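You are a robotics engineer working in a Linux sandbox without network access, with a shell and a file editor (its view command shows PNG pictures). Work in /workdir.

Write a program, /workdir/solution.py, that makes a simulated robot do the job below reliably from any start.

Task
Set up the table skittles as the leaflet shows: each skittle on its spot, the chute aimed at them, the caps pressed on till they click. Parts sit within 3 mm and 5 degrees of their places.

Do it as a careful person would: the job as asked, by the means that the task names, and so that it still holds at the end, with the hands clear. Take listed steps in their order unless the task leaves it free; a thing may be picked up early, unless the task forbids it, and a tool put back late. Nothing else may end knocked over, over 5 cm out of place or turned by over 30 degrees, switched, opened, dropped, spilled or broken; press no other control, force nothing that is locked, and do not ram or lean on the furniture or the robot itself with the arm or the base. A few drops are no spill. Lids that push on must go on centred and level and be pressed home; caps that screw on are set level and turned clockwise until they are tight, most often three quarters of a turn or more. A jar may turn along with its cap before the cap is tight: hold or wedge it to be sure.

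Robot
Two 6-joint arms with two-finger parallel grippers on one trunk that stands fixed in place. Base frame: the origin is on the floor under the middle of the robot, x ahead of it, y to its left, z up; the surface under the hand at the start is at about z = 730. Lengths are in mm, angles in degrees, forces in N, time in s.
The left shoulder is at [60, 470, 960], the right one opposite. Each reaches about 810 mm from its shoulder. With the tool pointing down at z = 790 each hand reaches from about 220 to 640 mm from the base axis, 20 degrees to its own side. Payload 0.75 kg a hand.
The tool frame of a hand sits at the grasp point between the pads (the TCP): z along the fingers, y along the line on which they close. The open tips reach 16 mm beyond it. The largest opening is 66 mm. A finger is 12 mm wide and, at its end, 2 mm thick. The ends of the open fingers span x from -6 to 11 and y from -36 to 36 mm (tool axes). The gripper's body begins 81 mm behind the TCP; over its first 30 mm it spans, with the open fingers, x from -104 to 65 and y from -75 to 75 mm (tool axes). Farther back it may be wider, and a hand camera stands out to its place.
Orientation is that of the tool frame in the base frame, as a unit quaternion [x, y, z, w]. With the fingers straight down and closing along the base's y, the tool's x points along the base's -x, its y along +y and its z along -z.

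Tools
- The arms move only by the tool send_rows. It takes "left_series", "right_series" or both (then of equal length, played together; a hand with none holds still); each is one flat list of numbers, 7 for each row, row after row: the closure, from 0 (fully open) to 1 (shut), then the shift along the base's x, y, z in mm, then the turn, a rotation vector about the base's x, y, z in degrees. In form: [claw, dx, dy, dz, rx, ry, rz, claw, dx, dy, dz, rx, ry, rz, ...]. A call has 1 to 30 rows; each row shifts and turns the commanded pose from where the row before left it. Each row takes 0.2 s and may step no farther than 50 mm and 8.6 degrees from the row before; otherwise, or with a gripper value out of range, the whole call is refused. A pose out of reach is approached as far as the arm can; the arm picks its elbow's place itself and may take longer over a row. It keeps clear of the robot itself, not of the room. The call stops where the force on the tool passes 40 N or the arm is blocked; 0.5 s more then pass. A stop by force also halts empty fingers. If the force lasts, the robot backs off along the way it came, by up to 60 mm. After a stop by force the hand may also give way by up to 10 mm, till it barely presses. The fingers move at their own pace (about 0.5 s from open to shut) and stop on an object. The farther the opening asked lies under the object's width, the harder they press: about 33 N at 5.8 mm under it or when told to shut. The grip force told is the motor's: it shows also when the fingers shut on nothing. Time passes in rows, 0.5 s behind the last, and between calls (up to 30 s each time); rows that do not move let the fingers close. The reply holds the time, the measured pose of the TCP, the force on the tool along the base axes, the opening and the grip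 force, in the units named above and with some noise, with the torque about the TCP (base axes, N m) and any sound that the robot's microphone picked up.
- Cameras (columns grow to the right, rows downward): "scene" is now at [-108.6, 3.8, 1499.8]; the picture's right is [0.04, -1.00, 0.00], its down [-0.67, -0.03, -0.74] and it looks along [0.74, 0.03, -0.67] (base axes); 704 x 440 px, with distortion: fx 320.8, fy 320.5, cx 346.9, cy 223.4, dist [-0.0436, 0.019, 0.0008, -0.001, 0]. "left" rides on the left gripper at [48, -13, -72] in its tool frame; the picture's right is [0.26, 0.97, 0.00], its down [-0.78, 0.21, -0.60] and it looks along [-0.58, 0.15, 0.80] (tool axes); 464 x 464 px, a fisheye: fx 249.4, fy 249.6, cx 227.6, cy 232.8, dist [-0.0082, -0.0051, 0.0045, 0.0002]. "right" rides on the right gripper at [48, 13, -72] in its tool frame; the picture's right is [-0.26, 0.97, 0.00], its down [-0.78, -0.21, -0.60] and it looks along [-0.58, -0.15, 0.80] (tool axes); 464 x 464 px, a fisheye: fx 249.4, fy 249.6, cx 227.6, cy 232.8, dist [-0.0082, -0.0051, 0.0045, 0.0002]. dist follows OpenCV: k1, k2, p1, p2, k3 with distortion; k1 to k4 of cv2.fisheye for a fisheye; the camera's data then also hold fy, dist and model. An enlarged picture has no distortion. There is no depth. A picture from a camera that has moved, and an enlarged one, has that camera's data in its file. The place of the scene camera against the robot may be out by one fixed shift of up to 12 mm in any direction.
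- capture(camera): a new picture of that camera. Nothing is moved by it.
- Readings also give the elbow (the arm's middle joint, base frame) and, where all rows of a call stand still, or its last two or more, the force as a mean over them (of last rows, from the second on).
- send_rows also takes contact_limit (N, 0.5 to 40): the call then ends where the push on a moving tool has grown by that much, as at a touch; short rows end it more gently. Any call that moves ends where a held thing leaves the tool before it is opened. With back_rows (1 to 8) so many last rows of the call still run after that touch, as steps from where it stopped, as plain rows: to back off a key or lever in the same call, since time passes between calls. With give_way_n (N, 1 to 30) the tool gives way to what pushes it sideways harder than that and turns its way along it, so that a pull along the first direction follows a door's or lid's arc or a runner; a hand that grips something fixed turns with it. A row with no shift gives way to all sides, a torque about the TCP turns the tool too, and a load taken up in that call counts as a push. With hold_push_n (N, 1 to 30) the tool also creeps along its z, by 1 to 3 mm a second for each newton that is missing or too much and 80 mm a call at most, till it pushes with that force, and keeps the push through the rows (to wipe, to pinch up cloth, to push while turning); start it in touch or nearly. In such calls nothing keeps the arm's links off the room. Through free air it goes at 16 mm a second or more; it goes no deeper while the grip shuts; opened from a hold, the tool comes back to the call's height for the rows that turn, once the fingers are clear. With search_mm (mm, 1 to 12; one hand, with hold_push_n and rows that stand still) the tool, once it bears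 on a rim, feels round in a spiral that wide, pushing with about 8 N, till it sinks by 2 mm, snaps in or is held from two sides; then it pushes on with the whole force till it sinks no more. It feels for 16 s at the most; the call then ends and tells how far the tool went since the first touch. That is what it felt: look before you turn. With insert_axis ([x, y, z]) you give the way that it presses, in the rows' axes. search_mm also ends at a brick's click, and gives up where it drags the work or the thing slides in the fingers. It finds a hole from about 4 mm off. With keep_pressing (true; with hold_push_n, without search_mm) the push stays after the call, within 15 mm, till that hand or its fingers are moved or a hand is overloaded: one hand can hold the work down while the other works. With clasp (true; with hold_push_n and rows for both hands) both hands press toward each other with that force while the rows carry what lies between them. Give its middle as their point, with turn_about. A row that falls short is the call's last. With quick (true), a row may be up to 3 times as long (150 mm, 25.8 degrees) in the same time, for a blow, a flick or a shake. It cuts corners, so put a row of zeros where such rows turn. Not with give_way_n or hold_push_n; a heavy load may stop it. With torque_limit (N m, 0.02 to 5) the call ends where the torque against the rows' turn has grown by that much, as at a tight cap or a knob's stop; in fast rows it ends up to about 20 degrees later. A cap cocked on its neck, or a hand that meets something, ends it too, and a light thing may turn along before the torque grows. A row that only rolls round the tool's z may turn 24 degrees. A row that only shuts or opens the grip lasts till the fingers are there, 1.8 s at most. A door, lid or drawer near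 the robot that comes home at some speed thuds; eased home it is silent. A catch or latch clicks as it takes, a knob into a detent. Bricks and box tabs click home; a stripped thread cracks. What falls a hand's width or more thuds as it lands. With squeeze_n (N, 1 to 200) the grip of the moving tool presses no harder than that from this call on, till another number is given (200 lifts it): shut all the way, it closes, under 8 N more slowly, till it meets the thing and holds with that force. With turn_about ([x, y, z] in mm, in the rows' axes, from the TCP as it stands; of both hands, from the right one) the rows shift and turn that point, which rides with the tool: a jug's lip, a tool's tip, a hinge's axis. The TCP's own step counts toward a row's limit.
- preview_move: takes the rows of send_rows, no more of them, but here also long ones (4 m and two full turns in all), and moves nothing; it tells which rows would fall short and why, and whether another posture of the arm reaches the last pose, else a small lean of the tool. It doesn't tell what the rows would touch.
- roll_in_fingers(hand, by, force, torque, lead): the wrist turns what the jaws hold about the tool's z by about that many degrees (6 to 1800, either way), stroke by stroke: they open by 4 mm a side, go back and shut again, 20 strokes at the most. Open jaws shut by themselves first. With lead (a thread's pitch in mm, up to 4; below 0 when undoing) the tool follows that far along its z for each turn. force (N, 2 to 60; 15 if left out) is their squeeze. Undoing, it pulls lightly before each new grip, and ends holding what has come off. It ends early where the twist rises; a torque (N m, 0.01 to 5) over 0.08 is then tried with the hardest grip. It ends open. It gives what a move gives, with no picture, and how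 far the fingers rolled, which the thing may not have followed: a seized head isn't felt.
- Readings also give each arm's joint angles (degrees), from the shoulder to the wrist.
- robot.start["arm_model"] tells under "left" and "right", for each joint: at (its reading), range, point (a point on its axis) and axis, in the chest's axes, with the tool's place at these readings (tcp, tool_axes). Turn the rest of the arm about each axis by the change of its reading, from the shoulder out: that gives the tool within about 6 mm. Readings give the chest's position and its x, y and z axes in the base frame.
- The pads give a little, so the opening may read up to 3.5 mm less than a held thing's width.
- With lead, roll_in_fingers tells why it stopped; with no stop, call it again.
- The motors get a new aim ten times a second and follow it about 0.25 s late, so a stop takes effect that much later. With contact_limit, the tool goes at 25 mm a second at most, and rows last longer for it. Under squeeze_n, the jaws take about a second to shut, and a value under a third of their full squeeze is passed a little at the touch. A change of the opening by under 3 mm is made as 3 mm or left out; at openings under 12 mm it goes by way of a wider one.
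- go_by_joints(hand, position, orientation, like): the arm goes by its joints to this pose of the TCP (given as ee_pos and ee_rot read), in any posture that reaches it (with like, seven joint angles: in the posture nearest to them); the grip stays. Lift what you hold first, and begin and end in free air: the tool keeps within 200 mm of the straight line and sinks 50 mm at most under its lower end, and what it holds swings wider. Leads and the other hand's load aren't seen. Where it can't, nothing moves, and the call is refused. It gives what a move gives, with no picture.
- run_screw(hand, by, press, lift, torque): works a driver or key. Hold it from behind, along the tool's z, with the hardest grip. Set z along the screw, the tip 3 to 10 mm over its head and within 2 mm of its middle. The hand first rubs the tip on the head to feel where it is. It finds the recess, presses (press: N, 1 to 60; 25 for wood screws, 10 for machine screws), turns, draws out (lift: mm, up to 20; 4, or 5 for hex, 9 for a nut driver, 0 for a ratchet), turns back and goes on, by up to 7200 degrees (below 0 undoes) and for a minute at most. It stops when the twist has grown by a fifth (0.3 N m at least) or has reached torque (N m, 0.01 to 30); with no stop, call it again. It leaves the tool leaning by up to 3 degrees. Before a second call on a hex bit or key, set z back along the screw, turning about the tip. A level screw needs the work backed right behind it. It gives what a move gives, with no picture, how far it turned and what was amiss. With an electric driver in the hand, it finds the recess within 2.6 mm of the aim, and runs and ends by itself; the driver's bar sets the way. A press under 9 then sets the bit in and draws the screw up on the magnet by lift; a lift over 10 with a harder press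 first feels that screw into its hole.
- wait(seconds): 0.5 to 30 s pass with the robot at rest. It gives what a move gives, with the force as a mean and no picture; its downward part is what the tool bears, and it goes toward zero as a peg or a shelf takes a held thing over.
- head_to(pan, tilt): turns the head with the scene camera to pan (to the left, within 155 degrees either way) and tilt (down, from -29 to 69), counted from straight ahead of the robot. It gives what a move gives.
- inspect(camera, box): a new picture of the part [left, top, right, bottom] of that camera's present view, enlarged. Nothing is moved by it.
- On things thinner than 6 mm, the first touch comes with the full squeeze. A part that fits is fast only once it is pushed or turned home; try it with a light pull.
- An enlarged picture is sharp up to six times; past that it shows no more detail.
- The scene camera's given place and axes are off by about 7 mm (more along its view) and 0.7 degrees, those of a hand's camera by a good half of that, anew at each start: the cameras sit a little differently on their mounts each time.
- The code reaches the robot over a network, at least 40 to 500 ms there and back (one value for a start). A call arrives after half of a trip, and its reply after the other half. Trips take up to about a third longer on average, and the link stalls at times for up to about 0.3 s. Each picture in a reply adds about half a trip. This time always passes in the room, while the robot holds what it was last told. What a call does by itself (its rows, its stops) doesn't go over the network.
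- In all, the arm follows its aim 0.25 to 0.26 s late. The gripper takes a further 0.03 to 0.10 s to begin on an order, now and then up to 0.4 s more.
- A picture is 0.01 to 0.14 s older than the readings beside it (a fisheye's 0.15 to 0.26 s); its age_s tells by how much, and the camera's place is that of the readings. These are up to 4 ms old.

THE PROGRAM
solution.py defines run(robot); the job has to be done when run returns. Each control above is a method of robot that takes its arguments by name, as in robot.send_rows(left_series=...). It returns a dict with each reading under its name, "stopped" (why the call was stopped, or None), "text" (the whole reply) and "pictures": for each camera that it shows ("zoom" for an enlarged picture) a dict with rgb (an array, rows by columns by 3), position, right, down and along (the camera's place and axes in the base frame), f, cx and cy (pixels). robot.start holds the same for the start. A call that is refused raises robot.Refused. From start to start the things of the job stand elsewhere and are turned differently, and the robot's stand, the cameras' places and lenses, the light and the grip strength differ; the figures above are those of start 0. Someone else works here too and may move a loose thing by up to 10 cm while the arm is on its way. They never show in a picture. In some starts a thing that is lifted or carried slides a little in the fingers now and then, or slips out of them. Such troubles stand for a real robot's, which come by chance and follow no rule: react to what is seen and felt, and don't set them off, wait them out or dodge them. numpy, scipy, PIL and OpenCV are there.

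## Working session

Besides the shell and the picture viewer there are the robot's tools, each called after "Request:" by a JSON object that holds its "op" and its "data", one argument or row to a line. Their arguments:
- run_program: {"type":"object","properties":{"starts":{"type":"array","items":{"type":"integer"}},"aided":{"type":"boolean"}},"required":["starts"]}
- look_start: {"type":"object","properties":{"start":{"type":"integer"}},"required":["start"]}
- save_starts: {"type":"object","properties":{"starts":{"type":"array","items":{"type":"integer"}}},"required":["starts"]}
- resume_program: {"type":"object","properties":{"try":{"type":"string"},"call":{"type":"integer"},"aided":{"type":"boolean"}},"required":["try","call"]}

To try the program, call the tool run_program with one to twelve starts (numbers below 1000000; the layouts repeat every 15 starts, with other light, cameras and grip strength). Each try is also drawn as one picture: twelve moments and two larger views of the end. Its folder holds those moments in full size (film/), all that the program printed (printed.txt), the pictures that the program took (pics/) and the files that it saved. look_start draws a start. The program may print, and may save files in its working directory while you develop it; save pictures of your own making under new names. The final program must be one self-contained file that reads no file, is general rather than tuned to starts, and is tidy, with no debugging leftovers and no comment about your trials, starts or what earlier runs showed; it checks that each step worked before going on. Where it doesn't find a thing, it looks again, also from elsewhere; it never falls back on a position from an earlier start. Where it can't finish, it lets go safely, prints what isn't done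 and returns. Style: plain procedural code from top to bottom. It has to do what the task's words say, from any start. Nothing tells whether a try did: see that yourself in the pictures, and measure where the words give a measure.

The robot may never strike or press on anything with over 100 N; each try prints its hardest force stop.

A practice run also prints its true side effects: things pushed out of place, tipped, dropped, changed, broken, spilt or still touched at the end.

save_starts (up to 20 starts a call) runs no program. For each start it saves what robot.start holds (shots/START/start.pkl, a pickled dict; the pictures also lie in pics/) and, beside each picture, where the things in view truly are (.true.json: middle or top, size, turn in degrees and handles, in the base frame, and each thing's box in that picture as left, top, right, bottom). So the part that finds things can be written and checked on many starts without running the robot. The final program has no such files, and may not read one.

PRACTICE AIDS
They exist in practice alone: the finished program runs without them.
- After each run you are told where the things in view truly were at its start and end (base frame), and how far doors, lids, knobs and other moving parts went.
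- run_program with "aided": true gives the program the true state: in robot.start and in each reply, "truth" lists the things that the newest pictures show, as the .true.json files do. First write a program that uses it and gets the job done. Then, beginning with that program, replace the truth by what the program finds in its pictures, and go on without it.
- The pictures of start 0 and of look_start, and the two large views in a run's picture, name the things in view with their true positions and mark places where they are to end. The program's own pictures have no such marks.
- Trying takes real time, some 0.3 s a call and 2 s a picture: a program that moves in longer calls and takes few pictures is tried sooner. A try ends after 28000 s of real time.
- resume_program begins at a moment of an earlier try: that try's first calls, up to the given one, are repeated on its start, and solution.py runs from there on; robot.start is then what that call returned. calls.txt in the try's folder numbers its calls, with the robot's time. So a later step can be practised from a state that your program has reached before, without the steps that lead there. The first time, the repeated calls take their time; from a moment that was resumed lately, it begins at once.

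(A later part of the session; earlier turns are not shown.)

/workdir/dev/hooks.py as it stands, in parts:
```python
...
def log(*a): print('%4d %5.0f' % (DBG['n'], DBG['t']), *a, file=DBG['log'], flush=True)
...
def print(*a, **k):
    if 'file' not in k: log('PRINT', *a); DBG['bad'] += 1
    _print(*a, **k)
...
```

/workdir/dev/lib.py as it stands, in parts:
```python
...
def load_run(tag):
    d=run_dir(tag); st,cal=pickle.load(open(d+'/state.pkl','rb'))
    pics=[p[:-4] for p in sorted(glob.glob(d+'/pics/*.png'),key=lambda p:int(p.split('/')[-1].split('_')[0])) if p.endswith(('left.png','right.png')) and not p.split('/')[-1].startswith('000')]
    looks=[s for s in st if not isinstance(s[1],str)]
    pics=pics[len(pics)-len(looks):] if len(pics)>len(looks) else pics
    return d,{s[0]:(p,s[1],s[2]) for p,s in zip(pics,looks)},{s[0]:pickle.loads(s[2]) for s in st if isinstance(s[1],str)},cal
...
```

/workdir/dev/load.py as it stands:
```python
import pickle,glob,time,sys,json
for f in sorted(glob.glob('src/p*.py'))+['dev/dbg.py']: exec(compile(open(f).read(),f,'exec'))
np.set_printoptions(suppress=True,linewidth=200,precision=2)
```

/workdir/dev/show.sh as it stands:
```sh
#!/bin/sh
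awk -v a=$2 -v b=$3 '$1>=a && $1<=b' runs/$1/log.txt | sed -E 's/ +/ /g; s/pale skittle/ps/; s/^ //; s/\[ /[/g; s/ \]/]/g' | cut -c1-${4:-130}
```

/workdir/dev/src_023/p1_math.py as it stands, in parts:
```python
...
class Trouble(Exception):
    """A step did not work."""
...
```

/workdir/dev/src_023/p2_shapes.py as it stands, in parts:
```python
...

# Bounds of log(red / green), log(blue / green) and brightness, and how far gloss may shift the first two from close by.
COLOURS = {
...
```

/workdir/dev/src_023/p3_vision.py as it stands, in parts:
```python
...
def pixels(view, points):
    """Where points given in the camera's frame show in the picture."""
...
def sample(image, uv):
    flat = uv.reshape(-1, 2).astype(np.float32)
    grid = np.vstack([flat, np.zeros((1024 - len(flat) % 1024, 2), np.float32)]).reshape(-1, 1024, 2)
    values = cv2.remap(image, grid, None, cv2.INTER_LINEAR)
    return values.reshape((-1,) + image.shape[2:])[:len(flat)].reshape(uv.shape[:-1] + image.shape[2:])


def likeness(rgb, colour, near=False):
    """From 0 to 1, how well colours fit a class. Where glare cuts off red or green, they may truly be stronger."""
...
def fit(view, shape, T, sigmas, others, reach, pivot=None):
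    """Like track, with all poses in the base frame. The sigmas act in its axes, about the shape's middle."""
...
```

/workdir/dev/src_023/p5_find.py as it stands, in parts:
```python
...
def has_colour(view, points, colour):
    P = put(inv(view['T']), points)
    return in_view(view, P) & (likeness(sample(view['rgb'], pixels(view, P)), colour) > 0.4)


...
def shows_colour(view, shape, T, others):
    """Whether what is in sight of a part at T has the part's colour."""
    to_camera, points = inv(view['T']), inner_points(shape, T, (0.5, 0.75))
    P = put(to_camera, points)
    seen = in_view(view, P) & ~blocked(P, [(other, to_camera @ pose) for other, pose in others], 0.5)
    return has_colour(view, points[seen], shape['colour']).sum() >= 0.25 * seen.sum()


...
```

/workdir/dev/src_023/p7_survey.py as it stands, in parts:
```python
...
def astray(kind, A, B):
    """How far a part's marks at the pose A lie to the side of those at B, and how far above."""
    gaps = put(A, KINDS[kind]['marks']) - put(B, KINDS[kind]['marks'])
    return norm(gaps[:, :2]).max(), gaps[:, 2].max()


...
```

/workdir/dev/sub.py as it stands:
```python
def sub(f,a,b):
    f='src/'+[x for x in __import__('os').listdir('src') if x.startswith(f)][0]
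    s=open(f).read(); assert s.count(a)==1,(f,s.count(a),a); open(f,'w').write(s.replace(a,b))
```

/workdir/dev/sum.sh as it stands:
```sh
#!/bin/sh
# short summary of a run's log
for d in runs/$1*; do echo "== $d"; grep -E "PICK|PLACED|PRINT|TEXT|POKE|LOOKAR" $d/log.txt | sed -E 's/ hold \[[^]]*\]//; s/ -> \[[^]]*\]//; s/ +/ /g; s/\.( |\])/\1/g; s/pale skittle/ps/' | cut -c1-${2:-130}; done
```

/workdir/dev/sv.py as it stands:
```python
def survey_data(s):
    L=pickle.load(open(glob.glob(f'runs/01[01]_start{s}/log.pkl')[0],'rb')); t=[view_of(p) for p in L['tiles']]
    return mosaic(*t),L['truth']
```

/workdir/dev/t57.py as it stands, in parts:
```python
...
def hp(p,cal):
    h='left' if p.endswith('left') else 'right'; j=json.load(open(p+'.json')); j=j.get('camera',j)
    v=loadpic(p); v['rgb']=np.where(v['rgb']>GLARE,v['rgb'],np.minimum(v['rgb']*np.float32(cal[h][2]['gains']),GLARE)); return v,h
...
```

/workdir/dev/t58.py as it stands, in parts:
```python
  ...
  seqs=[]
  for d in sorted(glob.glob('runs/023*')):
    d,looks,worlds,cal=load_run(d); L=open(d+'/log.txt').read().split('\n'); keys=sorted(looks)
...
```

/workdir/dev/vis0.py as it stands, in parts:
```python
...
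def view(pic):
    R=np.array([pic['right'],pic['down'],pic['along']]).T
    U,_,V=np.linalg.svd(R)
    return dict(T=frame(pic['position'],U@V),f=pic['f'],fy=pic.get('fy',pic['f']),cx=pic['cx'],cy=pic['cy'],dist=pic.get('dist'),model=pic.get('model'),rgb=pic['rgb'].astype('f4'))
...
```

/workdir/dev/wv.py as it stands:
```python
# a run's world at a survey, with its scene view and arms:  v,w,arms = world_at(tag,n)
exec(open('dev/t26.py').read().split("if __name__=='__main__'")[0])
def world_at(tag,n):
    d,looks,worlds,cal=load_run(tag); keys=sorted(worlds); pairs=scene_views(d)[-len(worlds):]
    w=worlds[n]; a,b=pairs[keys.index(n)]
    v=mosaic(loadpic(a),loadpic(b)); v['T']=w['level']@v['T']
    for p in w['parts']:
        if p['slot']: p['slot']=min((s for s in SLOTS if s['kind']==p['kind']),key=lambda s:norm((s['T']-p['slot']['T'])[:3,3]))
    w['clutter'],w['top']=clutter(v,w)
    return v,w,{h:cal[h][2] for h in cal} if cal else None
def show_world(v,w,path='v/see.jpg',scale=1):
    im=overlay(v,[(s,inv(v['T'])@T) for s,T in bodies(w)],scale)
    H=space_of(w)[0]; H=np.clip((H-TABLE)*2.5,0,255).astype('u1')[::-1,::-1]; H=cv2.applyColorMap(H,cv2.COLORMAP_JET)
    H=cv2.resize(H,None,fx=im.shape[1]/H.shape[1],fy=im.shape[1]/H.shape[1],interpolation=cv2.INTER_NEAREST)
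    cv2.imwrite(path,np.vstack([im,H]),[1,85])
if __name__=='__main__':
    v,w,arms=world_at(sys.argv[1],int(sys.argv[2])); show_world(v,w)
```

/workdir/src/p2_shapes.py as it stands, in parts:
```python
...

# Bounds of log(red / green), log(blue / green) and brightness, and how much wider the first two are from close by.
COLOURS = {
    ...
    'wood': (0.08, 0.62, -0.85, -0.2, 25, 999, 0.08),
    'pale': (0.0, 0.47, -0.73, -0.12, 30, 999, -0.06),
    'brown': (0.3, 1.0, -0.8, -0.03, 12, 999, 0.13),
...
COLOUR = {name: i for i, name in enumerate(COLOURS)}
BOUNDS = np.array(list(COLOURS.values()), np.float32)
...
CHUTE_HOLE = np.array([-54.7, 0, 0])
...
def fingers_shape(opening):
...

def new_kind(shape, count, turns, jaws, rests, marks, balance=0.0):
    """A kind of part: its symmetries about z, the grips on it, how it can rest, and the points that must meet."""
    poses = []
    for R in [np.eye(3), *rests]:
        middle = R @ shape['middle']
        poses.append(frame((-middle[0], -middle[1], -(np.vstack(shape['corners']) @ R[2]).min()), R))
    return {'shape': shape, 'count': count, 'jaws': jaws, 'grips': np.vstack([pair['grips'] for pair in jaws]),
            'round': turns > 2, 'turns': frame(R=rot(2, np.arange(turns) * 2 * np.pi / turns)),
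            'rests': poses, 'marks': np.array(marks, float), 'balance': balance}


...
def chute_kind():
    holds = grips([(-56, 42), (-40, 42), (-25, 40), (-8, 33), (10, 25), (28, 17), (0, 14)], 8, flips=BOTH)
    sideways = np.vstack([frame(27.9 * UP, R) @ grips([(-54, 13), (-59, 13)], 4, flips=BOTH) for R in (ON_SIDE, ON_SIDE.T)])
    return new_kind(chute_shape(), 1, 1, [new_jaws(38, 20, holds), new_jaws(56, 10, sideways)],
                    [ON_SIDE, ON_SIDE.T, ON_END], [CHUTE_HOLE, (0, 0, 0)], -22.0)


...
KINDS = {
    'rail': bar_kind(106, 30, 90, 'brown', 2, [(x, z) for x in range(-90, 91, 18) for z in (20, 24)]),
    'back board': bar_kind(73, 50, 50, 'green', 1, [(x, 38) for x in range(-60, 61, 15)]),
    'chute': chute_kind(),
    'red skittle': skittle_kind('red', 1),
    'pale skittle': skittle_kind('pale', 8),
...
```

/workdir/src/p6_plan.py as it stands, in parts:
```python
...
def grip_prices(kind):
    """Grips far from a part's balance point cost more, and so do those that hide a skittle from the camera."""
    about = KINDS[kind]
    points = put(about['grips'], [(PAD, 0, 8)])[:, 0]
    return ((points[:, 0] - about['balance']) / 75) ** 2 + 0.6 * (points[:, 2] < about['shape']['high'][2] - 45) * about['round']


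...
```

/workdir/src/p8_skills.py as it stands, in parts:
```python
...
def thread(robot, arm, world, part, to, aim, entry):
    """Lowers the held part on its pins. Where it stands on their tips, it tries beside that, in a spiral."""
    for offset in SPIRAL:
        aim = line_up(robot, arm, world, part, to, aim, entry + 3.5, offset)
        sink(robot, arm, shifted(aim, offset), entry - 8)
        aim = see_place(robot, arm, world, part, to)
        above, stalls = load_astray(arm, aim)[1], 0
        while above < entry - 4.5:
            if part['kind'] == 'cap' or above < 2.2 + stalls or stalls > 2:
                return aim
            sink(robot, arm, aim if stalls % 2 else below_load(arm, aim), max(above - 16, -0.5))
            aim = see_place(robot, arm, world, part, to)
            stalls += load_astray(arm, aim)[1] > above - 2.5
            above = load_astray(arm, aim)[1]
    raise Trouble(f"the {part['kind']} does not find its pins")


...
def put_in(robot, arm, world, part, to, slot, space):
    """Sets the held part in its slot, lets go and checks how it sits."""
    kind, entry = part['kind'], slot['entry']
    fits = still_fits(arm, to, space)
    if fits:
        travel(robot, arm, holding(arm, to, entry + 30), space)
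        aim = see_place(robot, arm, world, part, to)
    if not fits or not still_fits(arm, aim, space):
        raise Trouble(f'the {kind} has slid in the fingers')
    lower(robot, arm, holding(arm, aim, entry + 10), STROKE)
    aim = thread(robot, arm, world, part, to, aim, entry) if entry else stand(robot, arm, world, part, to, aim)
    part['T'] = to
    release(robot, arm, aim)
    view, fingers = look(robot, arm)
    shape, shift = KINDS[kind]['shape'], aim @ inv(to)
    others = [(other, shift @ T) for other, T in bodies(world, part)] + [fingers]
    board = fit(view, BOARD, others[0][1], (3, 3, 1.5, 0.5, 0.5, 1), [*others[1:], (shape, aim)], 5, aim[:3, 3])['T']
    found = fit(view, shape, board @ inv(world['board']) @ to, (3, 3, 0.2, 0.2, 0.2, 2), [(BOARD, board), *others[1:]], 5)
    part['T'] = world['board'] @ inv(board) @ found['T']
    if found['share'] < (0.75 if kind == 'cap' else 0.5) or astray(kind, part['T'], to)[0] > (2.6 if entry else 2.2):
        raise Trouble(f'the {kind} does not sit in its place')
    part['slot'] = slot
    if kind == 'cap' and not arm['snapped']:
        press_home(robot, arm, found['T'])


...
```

```bash
cd /workdir && for x in "025_start111 329 358" "023_start100 386 427" "023_start99 356 400" "025_start106 325 351" "025_start103 321 345"; do echo == $x; dev/show.sh $x 110 | grep "in hand\|sink\|PRINT" | cut -c1-75; done
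```

```text
== 025_start111 329 358
338 845 in hand [-0.9 -0.1 -0.3] [-0.1 -0.5 -0.1] open 37.8
341 859 in hand [-1.2 -0. 0.1] [0. 1.6 -0.2] open 37.8
346 869 in hand [-1.2 -0. 0.2] [0.1 1.7 -0.2] open 37.8
349 874 in hand [-1.2 -0. 0.2] [0.1 1.7 -0.2] open 37.8
350 876 sink [1.4 21.8]
351 876 in hand [-1.2 -0. 0.2] [0. 1.7 -0.2] open 37.8
352 879 sink [1.2 6.7]
353 879 in hand [-1.2 -0. 0.2] [-0. 1.7 -0.1] open 37.8
354 881 sink [1.7 0.7]
355 881 in hand [-1.2 -0. 0.1] [-0. 1.6 -0.1] open 37.8
== 023_start100 386 427
396 962 in hand [-0.9 0.3 -0.6] [3.7 1.8 -0.3] open 38.2
399 975 in hand [-1.2 0.2 -0.4] [2.3 5.3 -1.] open 37.9
404 985 in hand [-1.1 0.2 -0.4] [2.1 5.5 -0.9] open 37.9
410 997 in hand [-1.2 0.2 -0.4] [1.9 5.8 -0.9] open 37.9
414 1004 in hand [-1.2 0.2 -0.4] [1.9 5.9 -0.9] open 37.9
416 1007 in hand [-1.2 0.2 -0.4] [1.9 6. -0.9] open 37.9
417 1009 sink [2.1 22.8]
418 1009 in hand [-1.2 0.2 -0.6] [1.6 7. -0.7] open 37.9
420 1012 sink [2.1 7.3]
421 1012 in hand [-1.2 0.2 -0.5] [1.3 7. -0.4] open 37.9
423 1016 sink [2.7 1.]
424 1016 in hand [-1.3 0.1 -0.5] [1.3 7. -0.3] open 37.9
== 023_start99 356 400
365 898 in hand [2. -0.2 -4.8] [-1. 1.4 0.3] open 37.6
369 914 in hand [2. -0.2 -4.8] [-1. 1.3 0.2] open 37.6
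374 924 in hand [2. -0.2 -4.8] [-0.9 1.2 0.2] open 37.6
375 926 sink [3.8 29.]
376 926 in hand [2.8 -0.1 -4.8] [0.1 -3.8 -0.4] open 37.6
382 939 in hand [2.8 -0. -4.8] [0.1 -3.4 -0.3] open 37.6
389 955 in hand [2.8 -0. -4.8] [0.1 -3.4 -0.3] open 37.6
391 958 in hand [2.8 -0. -4.8] [0.1 -3.4 -0.3] open 37.6
392 960 sink [1.1 21.4]
393 960 in hand [2.8 -0. -4.8] [0.1 -3.5 -0.3] open 37.6
394 962 sink [1.4 3.4]
395 962 in hand [2.8 -0. -4.8] [0.2 -3.5 -0.3] open 37.6
396 964 sink [0.7 0.5]
397 964 in hand [2.8 -0. -4.8] [0.2 -3.5 -0.3] open 37.6
== 025_start106 325 351
334 763 in hand [2. -0. -4.] [-1.3 0.4 1.1] open 37.5
337 773 in hand [2. -0.1 -4.] [-1.3 0.4 1.1] open 37.5
340 778 in hand [1.9 -0.1 -4.] [-1.3 0.4 1.1] open 37.5
342 780 in hand [2. -0.1 -4.] [-1.3 0.4 1.] open 37.5
343 782 sink [0.9 22.1]
344 782 in hand [2. -0. -4.] [-1.2 0.4 1.] open 37.5
345 784 sink [1.4 7.4]
346 784 in hand [2. -0. -4.] [-1.2 0.4 1.] open 37.5
347 786 sink [1.8 0.6]
348 786 in hand [2. -0. -4.] [-1.2 0.3 1.] open 37.5
== 025_start103 321 345
331 746 in hand [0.8 0.3 -5.9] [1.9 0.6 -0.4] open 37.4
331 746 PRINT the chute has slid in the fingers
333 749 in hand [0.8 0.3 -5.9] [2.1 0.6 -0.2] open 37.4
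336 762 in hand [0.7 0.4 -5.8] [2.1 0.7 -0.1] open 37.4
338 766 sink [1.1 0.8]
```

```bash
cd /workdir && cat > /tmp/t65.py <<'EOF'
import glob,re
for d in sorted(glob.glob('runs/02[35]*')):
    seq=None
    for l in open(d+'/log.txt'):
        if ' PICK ' in l: kind=l.split()[3]; hold=l.split('hold')[1].split(']')[0].replace('[','').split()[0]
        if ' PUT ' in l: seq=[]; n0=int(l.split()[0])
        if seq is not None and ' sink ' in l: seq.append('%.0f'%float(re.findall(r'-?\d+\.\d*',l.split('sink')[1])[1]))
        if seq is not None and (' release ' in l or 'PRINT' in l):
            if kind in('rail','chute','back','cap') and len(seq)>(1 if kind=='cap' else 3): print(d[5:],n0,int(l.split()[0])-n0,kind,hold,' '.join(seq),'PRINT' in l and l.split('PRINT')[1][:40])
            seq=None
EOF
python /tmp/t65.py
```

```text
023_start101 137 36 rail 22.8 34 24 14 6 -1 False
023_start104 141 56 rail 41.9 39 41 39 33 17 3 1 False
023_start104 259 64 cap 5.2 8 10 10 9 9 2 False
023_start104 348 29 cap 5.2 8 13  the right arm was stopped: stopped in r
023_start104 449 27 chute -30.9 27 23 7 1 False
023_start104 495 88 back 21.7 29 27 29 27 33 23 8 -1 False
023_start108 85 19 rail 5.9 32 17 2 1 False
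023_start109 141 64 rail 23.9 37 40 40 31 13 -0 False
023_start109 223 65 cap 8. 9 10 8 10 10 2 False
023_start112 138 18 rail 5.9 32 17 2 -0 False
023_start112 173 16 cap 6.8 9 1 False
023_start99 193 20 cap 8. 9 3 False
023_start99 365 32 chute -45.9 29 21 3 0 False
025_start105 87 20 rail 22.8 32 17 2 1 False
025_start105 132 21 rail -91.1 33 19 4 0 False
025_start105 170 63 cap 8. 9 9 9 8 10 3 False
025_start105 265 31 cap 6.8 9 2 False
025_start105 323 24 cap 6.8 9 2 False
025_start106 85 23 rail -12.1 33 30 18 3 -0 False
025_start107 162 33 back 4.8 29 22 5 -1 False
025_start110 86 49 rail 5.9 39 31 15 0 False
025_start110 152 36 rail 41.9 33 18 4 -0 False
025_start110 394 45 back -11.3 29 22 7 1 False
025_start113 86 44 rail 23.9 39 38 38 32 18 2 -0 False
025_start113 170 21 rail 4.8 33 18 2 0 False
025_start113 215 30 cap 6.8 8 1 False
025_start113 405 38 chute -29.8 21 10 9 8 8 False
025_start119 85 73 rail 5.9 36 37 39 37 39 32 17 0 False
025_start119 196 78 rail 23.9 39 39 38 30 13 -0 False
025_start119 290 88 cap 8. 10 10 10 10 10 3 False
025_start119 405 30 cap 5.2 9 10 2 False
025_start119 461 71 cap 5.2 8 10 7 10 10 3 False
025_start119 557 19 cap 5.2 8 1 False
```

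```bash
cd /workdir && export OMP_NUM_THREADS=1 OPENBLAS_NUM_THREADS=1 && dev/sum.sh 025_start107 | head -14; dev/show.sh 025_start107 103 125 150 | head -40; python dev/wv.py 025_start107 $(grep SURVEY runs/025_start107/log.txt | awk '$1>112{print $1; exit}')
```

```text
== runs/025_start107
 75 260 PICK rail right [625.9 -59.7 745 ] tilt 34 tip 30 q [30 66 44 20 37 84] True
 103 316 PLACED rail [-0.4 0.5 -0 ] yaw 0.1
 108 329 PICK rail right [ 766.8 -423.9 745 ] tilt 34 tip 30 q [-4 66 45 20 37 84] True
 111 341 PRINT the rail is not where it was seen
 116 354 PRINT no rail is within reach
 118 354 PRINT no rail is within reach
 120 354 PRINT no rail is within reach
 122 354 PRINT no rail is within reach
 124 354 PRINT no rail is within reach
 126 354 PRINT no rail is within reach
 128 354 PRINT no rail is within reach
 130 354 PRINT no rail is within reach
 132 354 PRINT no rail is within reach
103 316 fit board share 0.97 sight 0.39 n 208 [-0.1 0.2 0.1] [0. -0.1 -0.1]
103 316 fit rail share 0.97 sight 0.66 n 75 [-0.6 -0.3 -0.] [0. -0. 0.1]
103 316 PLACED rail [-0.4 0.5 -0.] yaw 0.1
108 329 SURVEY [428.3 -83.9] 77.9 missing [] fallen [] filled 1
108 329 PICK rail right [766.8 -423.9 745.] hold [59.9 0. 30.6] tilt 34 tip 30 q [-4. 66. 45. 20. 37. 84.] -> [533.5 6.6 748.] True
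110 341 lower 62 miss [-1.9 0.3 -4.4] rot 0.5 F [1.9 0.6 2.2]
111 341 fit rail share 0.00 sight 0.70 n 0 [0. 0. 0.] [0. 0. 0.]
111 341 fit rail share 0.02 sight 0.95 n 4 [0.5 -0.5 0.] [-0. 0. -0.5]
111 341 fit rail share 0.03 sight 0.94 n 5 [-0.1 -0.8 0.] [-0. 0. 0.2]
111 341 fit rail share 0.04 sight 0.93 n 6 [-2.1 -0.9 0.] [-0. -0. -0.9]
111 341 fit rail share 0.01 sight 0.96 n 1 [2.8 -0.8 0.] [-0. 0. 1.9]
111 341 fit rail share 0.00 sight 0.94 n 0 [-0. 0. -0.] [-0. -0. -0.]
111 341 fit rail share 0.00 sight 0.90 n 0 [0. 0. 0.] [0. -0. -0.]
111 341 fit rail share 0.00 sight 0.78 n 0 [-0. -0. 0.] [0. 0. 0.]
111 341 fit rail share 0.00 sight 0.72 n 0 [0. 0. 0.] [0. 0. -0.]
111 341 fit rail share 0.00 sight 0.68 n 0 [0. 0. 0.] [-0. -0. 0.]
111 341 fit rail share 0.00 sight 0.62 n 0 [0. 0. 0.] [-0. -0. 0.]
111 341 fit rail share 0.00 sight 0.57 n 0 [0. 0. 0.] [-0. -0. 0.]
111 341 fit rail share 0.00 sight 0.54 n 0 [0. 0. 0.] [0. 0. 0.]
111 341 fit rail share 0.00 sight 0.54 n 0 [0. 0. 0.] [0. 0. 0.]
111 341 fit rail share 0.00 sight 0.49 n 0 [0. 0. 0.] [0. 0. 0.]
111 341 fit rail share 0.00 sight 0.47 n 0 [0. 0. 0.] [0. 0. 0.]
111 341 fit rail share 0.00 sight 0.43 n 0 [0. 0. 0.] [0. 0. 0.]
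111 341 PRINT the rail is not where it was seen
116 354 SURVEY [428.3 -83.9] 77.9 missing [] fallen [] filled 1
116 354 PRINT no rail is within reach
118 354 SURVEY [428.3 -83.9] 77.9 missing [] fallen [] filled 1
118 354 PRINT no rail is within reach
120 354 SURVEY [428.3 -83.9] 77.9 missing [] fallen [] filled 1
120 354 PRINT no rail is within reach
122 354 SURVEY [428.3 -83.9] 77.9 missing [] fallen [] filled 1
122 354 PRINT no rail is within reach
124 354 SURVEY [428.3 -83.9] 77.9 missing [] fallen [] filled 1
124 354 PRINT no rail is within reach
```

View /workdir/v/see.jpg

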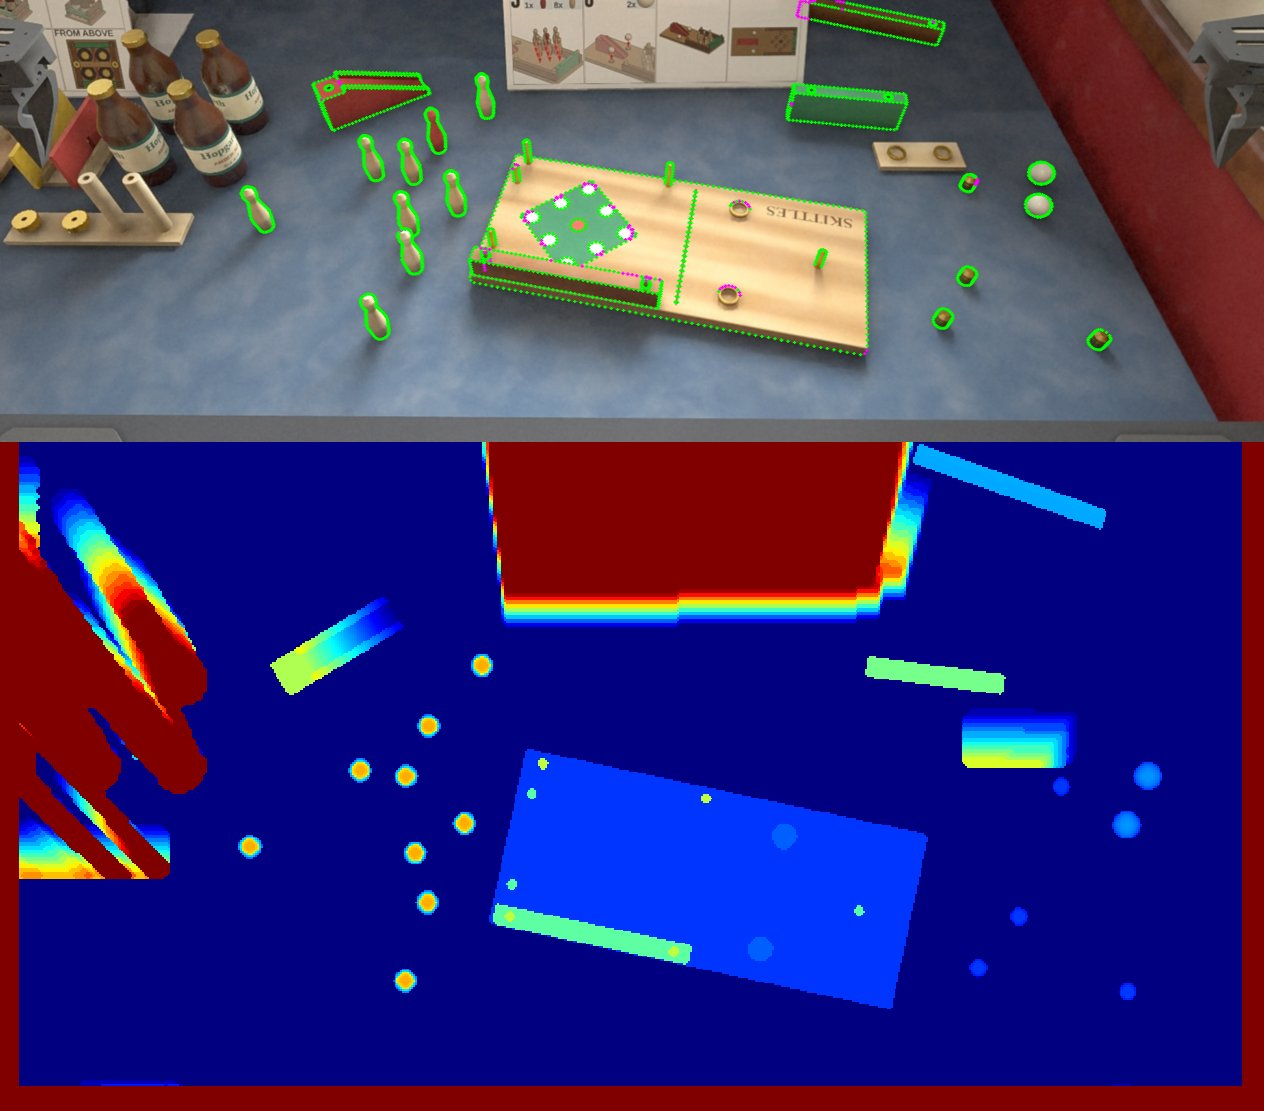

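```bash
cd /workdir && export OMP_NUM_THREADS=1 OPENBLAS_NUM_THREADS=1 && grep -B30 "is not where it was seen\|lies otherwise" runs/02[35]*/log.txt | grep "PICK\|PRINT" | cut -c1-130; dev/sum.sh 025_start103 | sed -n '22,50p'
```

```text
runs/023_start100/log.txt- 138   409 PRINT the right arm was stopped: stopped in row 11 (right hand): the held thing left the tool
runs/023_start100/log.txt- 143   421 PICK rail right [614.3 -12.6 739. ] hold [-93.7  13.   15. ] tilt 37 tip -0 q [ 26.  65.  49.
runs/023_start100/log.txt: 146   455 PRINT the rail is not where it was seen
runs/023_start100/log.txt- 252   693 PRINT the right arm was stopped: stopped in row 7 (right hand): the held thing left the tool;
runs/023_start100/log.txt- 257   704 PICK cap right [ 369.9 -164.7  757.2] hold [ 3.7  0.  20.5] tilt 0 tip 0 q [44. 35. 98.  1. 4
runs/023_start100/log.txt: 260   712 PRINT the cap lies otherwise than it seemed
runs/023_start99/log.txt- 176   504 PICK cap right [ 477.1 -358.8  739.2] hold [ 9.   0.  16.9] tilt 32 tip 0 q [  1.  35. 115.  6
runs/023_start99/log.txt: 179   515 PRINT the cap is not where it was seen
runs/025_start103/log.txt- 425   942 PICK pale skittle right [376.3  45.6 766. ] hold [ 5.9  0.  69.6] tilt 17 tip 0 q [  63.   54
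runs/025_start103/log.txt: 430   956 PRINT the pale skittle is not where it was seen
runs/025_start103/log.txt- 435   974 PICK pale skittle right [376.3  45.6 766. ] hold [ 4.8  0.  70.4] tilt 8 tip -0 q [  60.   58
runs/025_start103/log.txt: 438   988 PRINT the pale skittle is not where it was seen
runs/025_start103/log.txt- 443  1005 PICK pale skittle right [376.3  45.6 766. ] hold [ 4.8  0.  70.4] tilt 8 tip -0 q [  60.   58
runs/025_start103/log.txt: 446  1019 PRINT the pale skittle is not where it was seen
runs/025_start103/log.txt- 481  1171 PICK pale skittle right [376.4  45.2 766.1] hold [ 5.9  0.  69.6] tilt 17 tip 0 q [  62.   51
runs/025_start103/log.txt: 484  1183 PRINT the pale skittle is not where it was seen
runs/025_start105/log.txt- 115   325 PICK rail left [661.9  51.7 745. ] hold [94.8  0.  31.4] tilt 31 tip -30 q [ -27.   63.   49.
runs/025_start105/log.txt: 118   342 PRINT the rail is not where it was seen
runs/025_start107/log.txt- 108   329 PICK rail right [ 766.8 -423.9  745. ] hold [59.9  0.  30.6] tilt 34 tip 30 q [-4. 66. 45. 20
runs/025_start107/log.txt: 111   341 PRINT the rail is not where it was seen
runs/025_start113/log.txt- 199   509 PICK cap right [ 443.  -376.   739.2] hold [ 5.2  0.  19.9] tilt 8 tip 0 q [ 19.  31. 112.  -
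runs/025_start113/log.txt: 202   518 PRINT the cap is not where it was seen
 316 716 PLACED cap [0.6 0.7 0 ] yaw 0.0
 321 724 PICK chute left [715.3 303.5 761.6] tilt 28 tip 22 q [-22 63 45 23 50 85] True
 331 746 PRINT the chute has slid in the fingers
 345 779 PICK chute left [385.5 304.3 761.6] tilt 17 tip 0 q [-42 20 128 37 31 81] True
 384 855 PLACED chute [-0.6 -0.3 0.1] yaw -0.1
 389 867 PICK back board right [ 762.2 -380.5 755 ] tilt 25 tip 0 q [ 4 66 37 11 55 160] True
 420 931 PLACED back board [-0.2 0.1 -0.1] yaw 0.0
 425 942 PICK ps right [376.3 45.6 766 ] tilt 17 tip 0 q [ 63 54 55 -14 61 -123] True
 430 956 PRINT the ps is not where it was seen
 435 974 PICK ps right [376.3 45.6 766 ] tilt 8 tip -0 q [ 60 58 46 -3 71 -146] True
 438 988 PRINT the ps is not where it was seen
 443 1005 PICK ps right [376.3 45.6 766 ] tilt 8 tip -0 q [ 60 58 46 -3 71 -146] True
 446 1019 PRINT the ps is not where it was seen
 451 1037 LOOKAROUND
 481 1171 PICK ps right [376.4 45.2 766.1] tilt 17 tip 0 q [ 62 51 61 -10 56 -141] True
 484 1183 PRINT the ps is not where it was seen
 489 1201 LOOKAROUND
 519 1335 PICK ps right [376.2 45.1 766.1] tilt 32 tip 0 q [ 67 49 70 -35 47 -104] True
 545 1392 PLACED ps [ 1.9 -0.5 0 ] yaw -0.0
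 550 1403 PICK ps left [584.1 195.2 766 ] tilt 8 tip 0 q [ -26 57 48 -4 72 -112] False
 570 1453 PICK ps right [264.4 0.3 766 ] tilt 8 tip 0 q [63 46 69 8 70 63] True
 600 1510 PLACED ps [-0.6 -1.6 0 ] yaw -0.0
 605 1521 PICK ps left [410.9 212 766 ] tilt 8 tip 0 q [-34 30 101 -6 51 -85] False
 624 1564 PICK ps right [264.4 -0.1 766 ] tilt 8 tip 0 q [63 46 69 8 70 63] True
 655 1623 PLACED ps [ 0.2 -1.4 0 ] yaw -0.0
 660 1633 PICK ps left [612.9 241.8 766 ] tilt 8 tip 0 q [-25 54 55 8 65 156] False
 680 1690 PICK ps right [265 0.2 766 ] tilt 8 tip 0 q [63 46 69 8 70 63] True
 706 1739 PRINT the ps does not sit in its place
 711 1750 PICK ps right [ 546 -235 784] tilt 25 tip 0 q [ 20 35 90 27 39 125] True
```

```bash
cd /workdir && export OMP_NUM_THREADS=1 OPENBLAS_NUM_THREADS=1 && dev/show.sh 025_start103 425 446 130 | grep "fit\|PRINT"; dev/show.sh 025_start103 481 484 130 | grep fit; dev/show.sh 025_start103 519 526 130 | grep fit;  python dev/see.py 025_start103 1 428 430 438 446 484 522
```

```text
428 954 fit ps share 0.85 sight 1.00 n 40 [-0.6 -1.3 0.2] [0. -0.1 0.]
430 956 fit ps share 0.51 sight 1.00 n 24 [-0.1 0. 0.1] [0. -0. 0.]
430 956 PRINT the ps is not where it was seen
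438 988 fit ps share 0.53 sight 1.00 n 36 [-0.6 -1.1 0.2] [0. -0.1 -0.]
438 988 PRINT the ps is not where it was seen
446 1019 fit ps share 0.57 sight 1.00 n 37 [-0.6 -1.2 0.1] [0. -0.1 -0.]
446 1019 PRINT the ps is not where it was seen
484 1183 fit ps share 0.59 sight 1.00 n 28 [-0.7 -0.7 0.1] [0. -0. 0.]
522 1347 fit ps share 0.77 sight 1.00 n 35 [-0.4 -0.4 0.2] [-0. -0. 0.]
524 1349 fit ps share 0.89 sight 1.00 n 40 [0.1 -0.1 0.3] [-0. -0. 0.]
```

View /workdir/v/see.jpg

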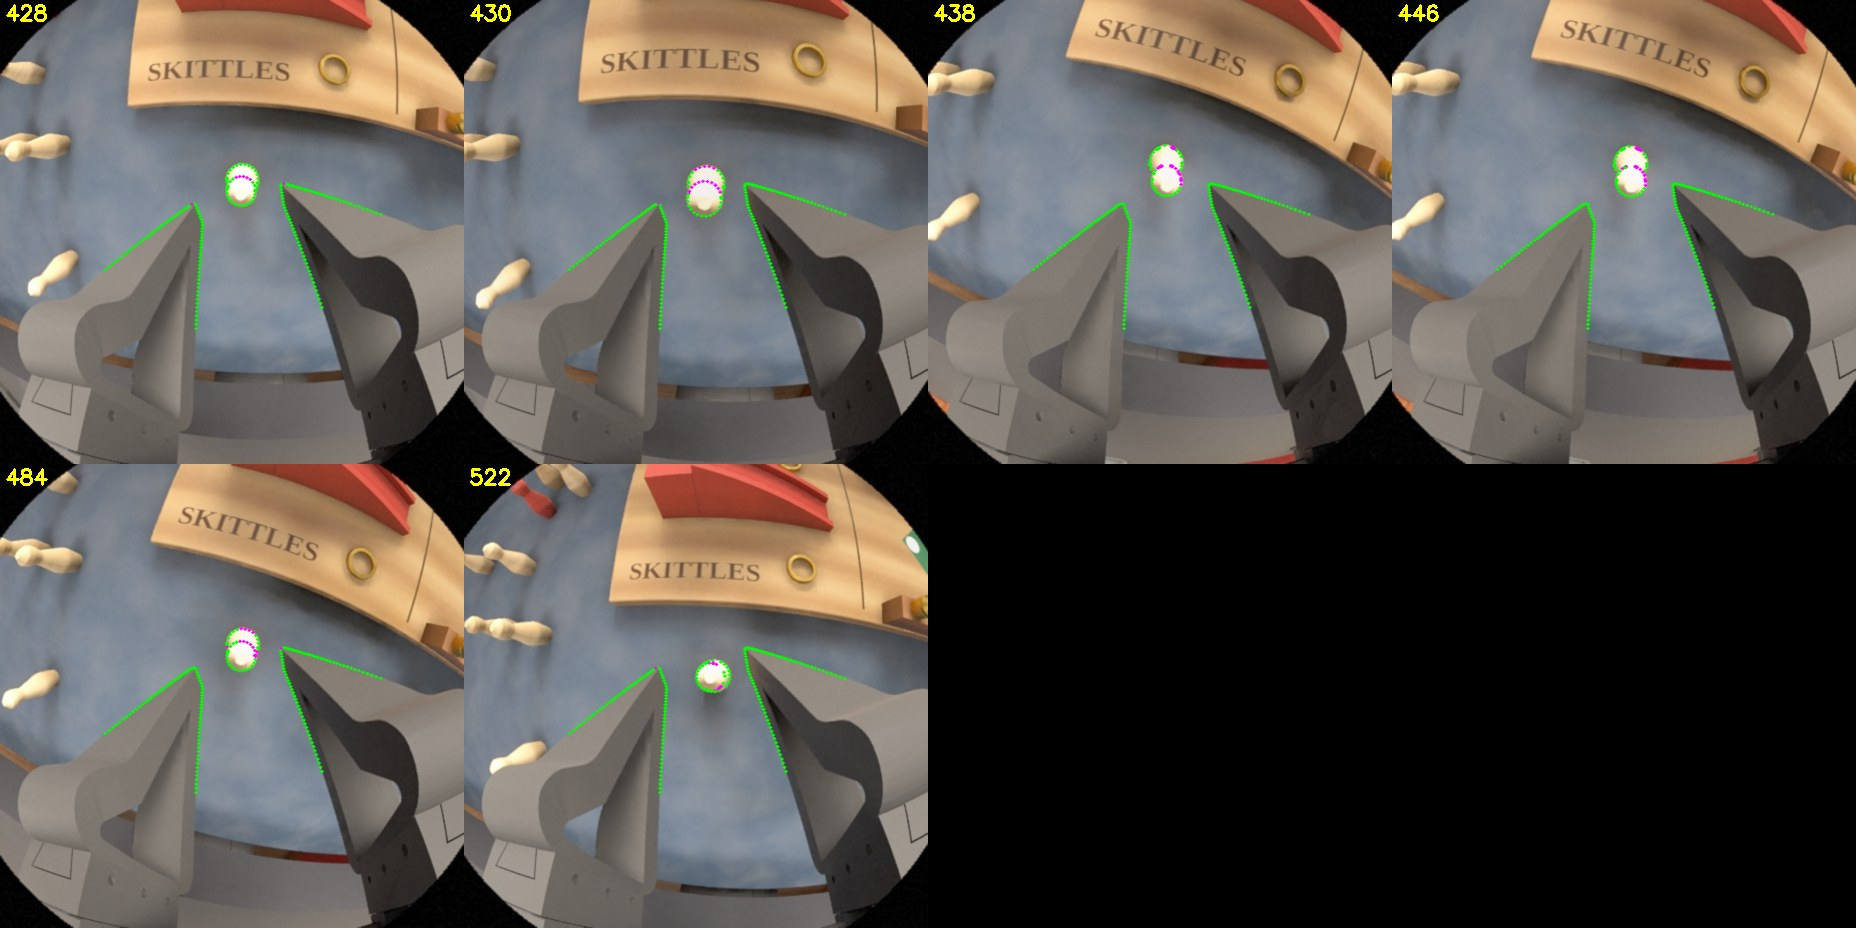

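```bash
cd /workdir && export OMP_NUM_THREADS=1 OPENBLAS_NUM_THREADS=1 && rm v/t58.pkl && sed -i "s#runs/023\*#runs/02[35]*#" dev/t58.py && python dev/t58.py | head -40 | awk 'NR<=4{print} END{print NR-4, "over 2"}'; python dev/t58.py "BOUNDS[COLOUR['pale']]=(0.02, 0.42, -0.68, -0.1, 30, 999, 0.04)" | awk 'NR<=4{print} END{print NR-4, "over 2"}'
```

```text
last along mean 0.37 sd 1.28 [-5.5 -1.3 -0.4  0.2  0.9  2.7  4.5]
last across mean 0.22 sd 0.93 [-2.3 -1.3 -0.3  0.2  0.7  1.8  3.5]
first along mean 0.06 sd 1.27 [-5.9 -1.6 -0.6 -0.1  0.5  2.   4.4]
first across mean 0.12 sd 1.11 [-7.6 -1.3 -0.4  0.1  0.7  1.7  5. ]
30 over 2
last along mean 0.43 sd 1.33 [-5.5 -1.3 -0.4  0.2  1.   3.   5.2]
last across mean 0.23 sd 0.92 [-2.3 -1.3 -0.3  0.2  0.8  1.7  3.5]
first along mean 0.06 sd 1.25 [-5.9 -1.6 -0.6 -0.1  0.6  2.   3.5]
first across mean 0.10 sd 1.06 [-7.6 -1.3 -0.4  0.1  0.7  1.7  3.6]
32 over 2
```

```bash
cd /workdir && export OMP_NUM_THREADS=1 OPENBLAS_NUM_THREADS=1 && cat > dev/t66.py <<'EOF'
# shares of pale skittles in picking looks, for colour classes
exec(open('dev/lib.py').read())
exec(open('dev/t57.py').read().split("if __name__")[0].split("exec(open('dev/lib.py').read())")[1])
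CL=[(0.0, 0.47, -0.73, -0.12, 30, 999, -0.06),(0.02, 0.42, -0.68, -0.1, 30, 999, 0.04),(0.02, 0.42, -0.68, -0.1, 30, 999, 0.08),(0.02, 0.42, -0.68, -0.1, 30, 999, 0.12)]
R=[]; sh=KINDS['pale skittle']['shape']
for d in sorted(glob.glob('runs/02[35]*')):
    d,looks,worlds,cal=load_run(d)
    for n,(p,T,items) in sorted(looks.items()):
        names=[i[0] for i in items]
        if names!=['fingers','pale skittle'] or items[0][1]<30: continue
        v,h=hp(p,cal); v['T']=T; S=T@items[1][2]; row=[]
        for c in CL:
            BOUNDS[COLOUR['pale']]=c; oth=[(fingers_shape(items[0][1]),T@items[0][2])]
            row+=[fit(v,sh,S,(5,5,.7,.3,.3,3),oth,5)['share']]
        R.append(row+[shows_colour(v,sh,S,oth),int(d.split('start')[1]),n])
R=np.array(R,float); print(len(R)); print(np.percentile(R[:,:4],[0,1,3,10,50],axis=0)); print(R[(R[:,1]<.72)|(R[:,4]==0)])
EOF
python dev/t66.py
```

```text
507
[[0.5  0.76 0.76 0.76]
 [0.76 0.8  0.8  0.8 ]
 [0.81 0.84 0.86 0.86]
 [0.87 0.89 0.89 0.89]
 [0.95 0.95 0.95 0.96]]
[[  0.5    0.86   0.88   0.9    0.   103.   430.  ]
 [  0.52   0.76   0.84   0.87   0.   103.   438.  ]]
```

```bash
cd /workdir && export OMP_NUM_THREADS=1 OPENBLAS_NUM_THREADS=1 && cat > /tmp/e1.py <<'EOF'
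exec(open('dev/sub.py').read())
sub('p2',"'pale': (0.0, 0.47, -0.73, -0.12, 30, 999, -0.06),","'pale': (0.02, 0.42, -0.68, -0.1, 30, 999, 0.08),")
sub('p2',"and how much wider the first two are from close by.","and how far gloss may shift the first two from close by.")
sub('p5',"likeness(sample(view['rgb'], pixels(view, P)), colour) > 0.4)","likeness(sample(view['rgb'], pixels(view, P)), colour, view['model'] == 'fisheye') > 0.4)")
sub('p2',"""def new_kind(shape, count, turns, jaws, rests, marks, balance=0.0):
    \"\"\"A kind of part: its symmetries about z, the grips on it, how it can rest, and the points that must meet.\"\"\"""",
"""def new_kind(shape, count, turns, jaws, rests, marks, handle=(0, 75)):
    \"\"\"A kind of part: its symmetries about z, the grips on it, how it can rest, and the points that must meet.

    The handle is the best x for a grip, and how far from there a grip is still fair.
    \"\"\"""")
sub('p2',"'balance': balance}","'handle': handle}")
sub('p2',"[CHUTE_HOLE, (0, 0, 0)], -22.0)","[CHUTE_HOLE, (0, 0, 0)], (-43, 30))")
sub('p2',"[(-56, 42), (-40, 42), (-25, 40),","[(-56, 42), (-44, 42), (-27, 40),")
sub('p6',"""Grips far from a part's balance point cost more""","""Grips far from a part's handle cost more""")
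sub('p6',"""    return ((points[:, 0] - about['balance']) / 75) ** 2 + 0.6 * (points[:, 2] < about['shape']['high'][2] - 45) * about['round']""",
"""    best, span = about['handle']
    return ((points[:, 0] - best) / span) ** 2 + 0.6 * (points[:, 2] < about['shape']['high'][2] - 45) * about['round']""")
sub('p8',"""            if part['kind'] == 'cap' or above < 2.2 + stalls or stalls > 2:
                return aim
""","""            if part['kind'] == 'cap' or above < 2.2 + 0.5 * stalls:
                return aim
            if stalls > 2:
                raise Trouble(f"the {part['kind']} jams on its pins")
""")
sub('p8',"""    if found['share'] < (0.75 if kind == 'cap' else 0.5) or astray(kind, part['T'], to)[0] > (2.6 if entry else 2.2):
""","""    if found['share'] < (0.73 if entry else 0.5) or astray(kind, part['T'], to)[0] > (2.6 if entry else 1.6 + 0.3 * world['variety']):
        part['hidden'] = kind != 'cap' and found['share'] > 0.5
""")
EOF
python /tmp/e1.py; python dev/t66.py; (python dev/t14.py 0 1 2 3 4 5 6 7 > /tmp/f1.txt 2>&1 & python dev/t14.py 8 9 10 11 12 13 14 > /tmp/f2.txt 2>&1; wait) ; cut -c1-50 /tmp/f1.txt /tmp/f2.txt; cat dev/t17.py | head -30
```

```text
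507
[[0.5  0.76 0.76 0.76]
 [0.76 0.8  0.8  0.8 ]
 [0.81 0.84 0.86 0.86]
 [0.87 0.89 0.89 0.89]
 [0.95 0.95 0.95 0.96]]
[]
0 t 19 board 0.88 miss [] [] shift [ 7.35 16.34] r
1 t 18 board 0.89 miss [] [] shift [-1.52 -6.73] r
2 t 20 board 0.87 miss [] [] shift [-15.3    0.33]
3 t 18 board 0.87 miss [] [] shift [-5.38 -2.97] r
4 t 19 board 0.86 miss [] [] shift [11.32  3.47] r
5 t 18 board 0.90 miss [] [] shift [-4.94 -2.04] r
6 t 17 board 0.90 miss [] [] shift [-0.14  6.86] r
7 t 18 board 0.87 miss [] [] shift [  8.01 -18.98]
8 t 18 board 0.87 miss [] [] shift [-6.92  0.62] r
9 t 18 board 0.89 miss [] [] shift [-7.94 12.75] r
10 t 17 board 0.89 miss [] [] shift [5.   1.65] ra
11 t 19 board 0.89 miss [] [] shift [-4.83  5.31] 
12 t 17 board 0.92 miss [] [] shift [-11.09 -10.22
13 t 18 board 0.89 miss [] [] shift [-5.23  3.21] 
14 t 19 board 0.87 miss [] [] shift [-8.01 -0.65] 
exec(open('dev/load.py').read()); exec(open('dev/sv.py').read())
def fake_arm(h,shift,rng,sd): return dict(hand=h,base=frame(shift),offsets=rng.normal(0,sd,6)*DEG,tool=np.eye(4),mount=frame([48,-13*SIDE[h],-72]),claw=0,load=None)
for s in sys.argv[2:]:
    v,world=pickle.load(open(f'dev/w{s}.pkl','rb')); t0=time.time(); B=world['board']; rng=np.random.default_rng(int(s))
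    world.update(variety=0)
    shift=(B[:3,3]-survey_data(s)[1][0]['centre'])*[1,1,0]
    arms={h:fake_arm(h,shift,rng,float(sys.argv[1])) for h in SIDE}
    out=[]
    for sl in open_slots(world):
      for rep in range(4):
        part,leg,target=choose(arms,world,wanted_for(world,sl))
        if not leg: out.append(sl['kind'][:4]+':FAIL'); break
        space=space_of(world,part); n=0; c0=plan(arms,world,part,target,space)[0]
        while True:
            n+=1; part['T']=leg['to']
            if leg['arrives'] or n>3 or target is None: break
            c,leg=plan(arms,world,part,target,space)
        if c0-3*(n-1)>2.5 or target is None: out.append('%s%s:%.1f/%d'%('AWAY ' if target is None else '',part['kind'][:4],c0-3*(n-1),n))
        if target is not None: part['slot']=sl; break
    print(s,'%.0fs'%(time.time()-t0),[(a['offsets'][1:3]/DEG).round().tolist() for a in arms.values()],' '.join(out),flush=True)
```

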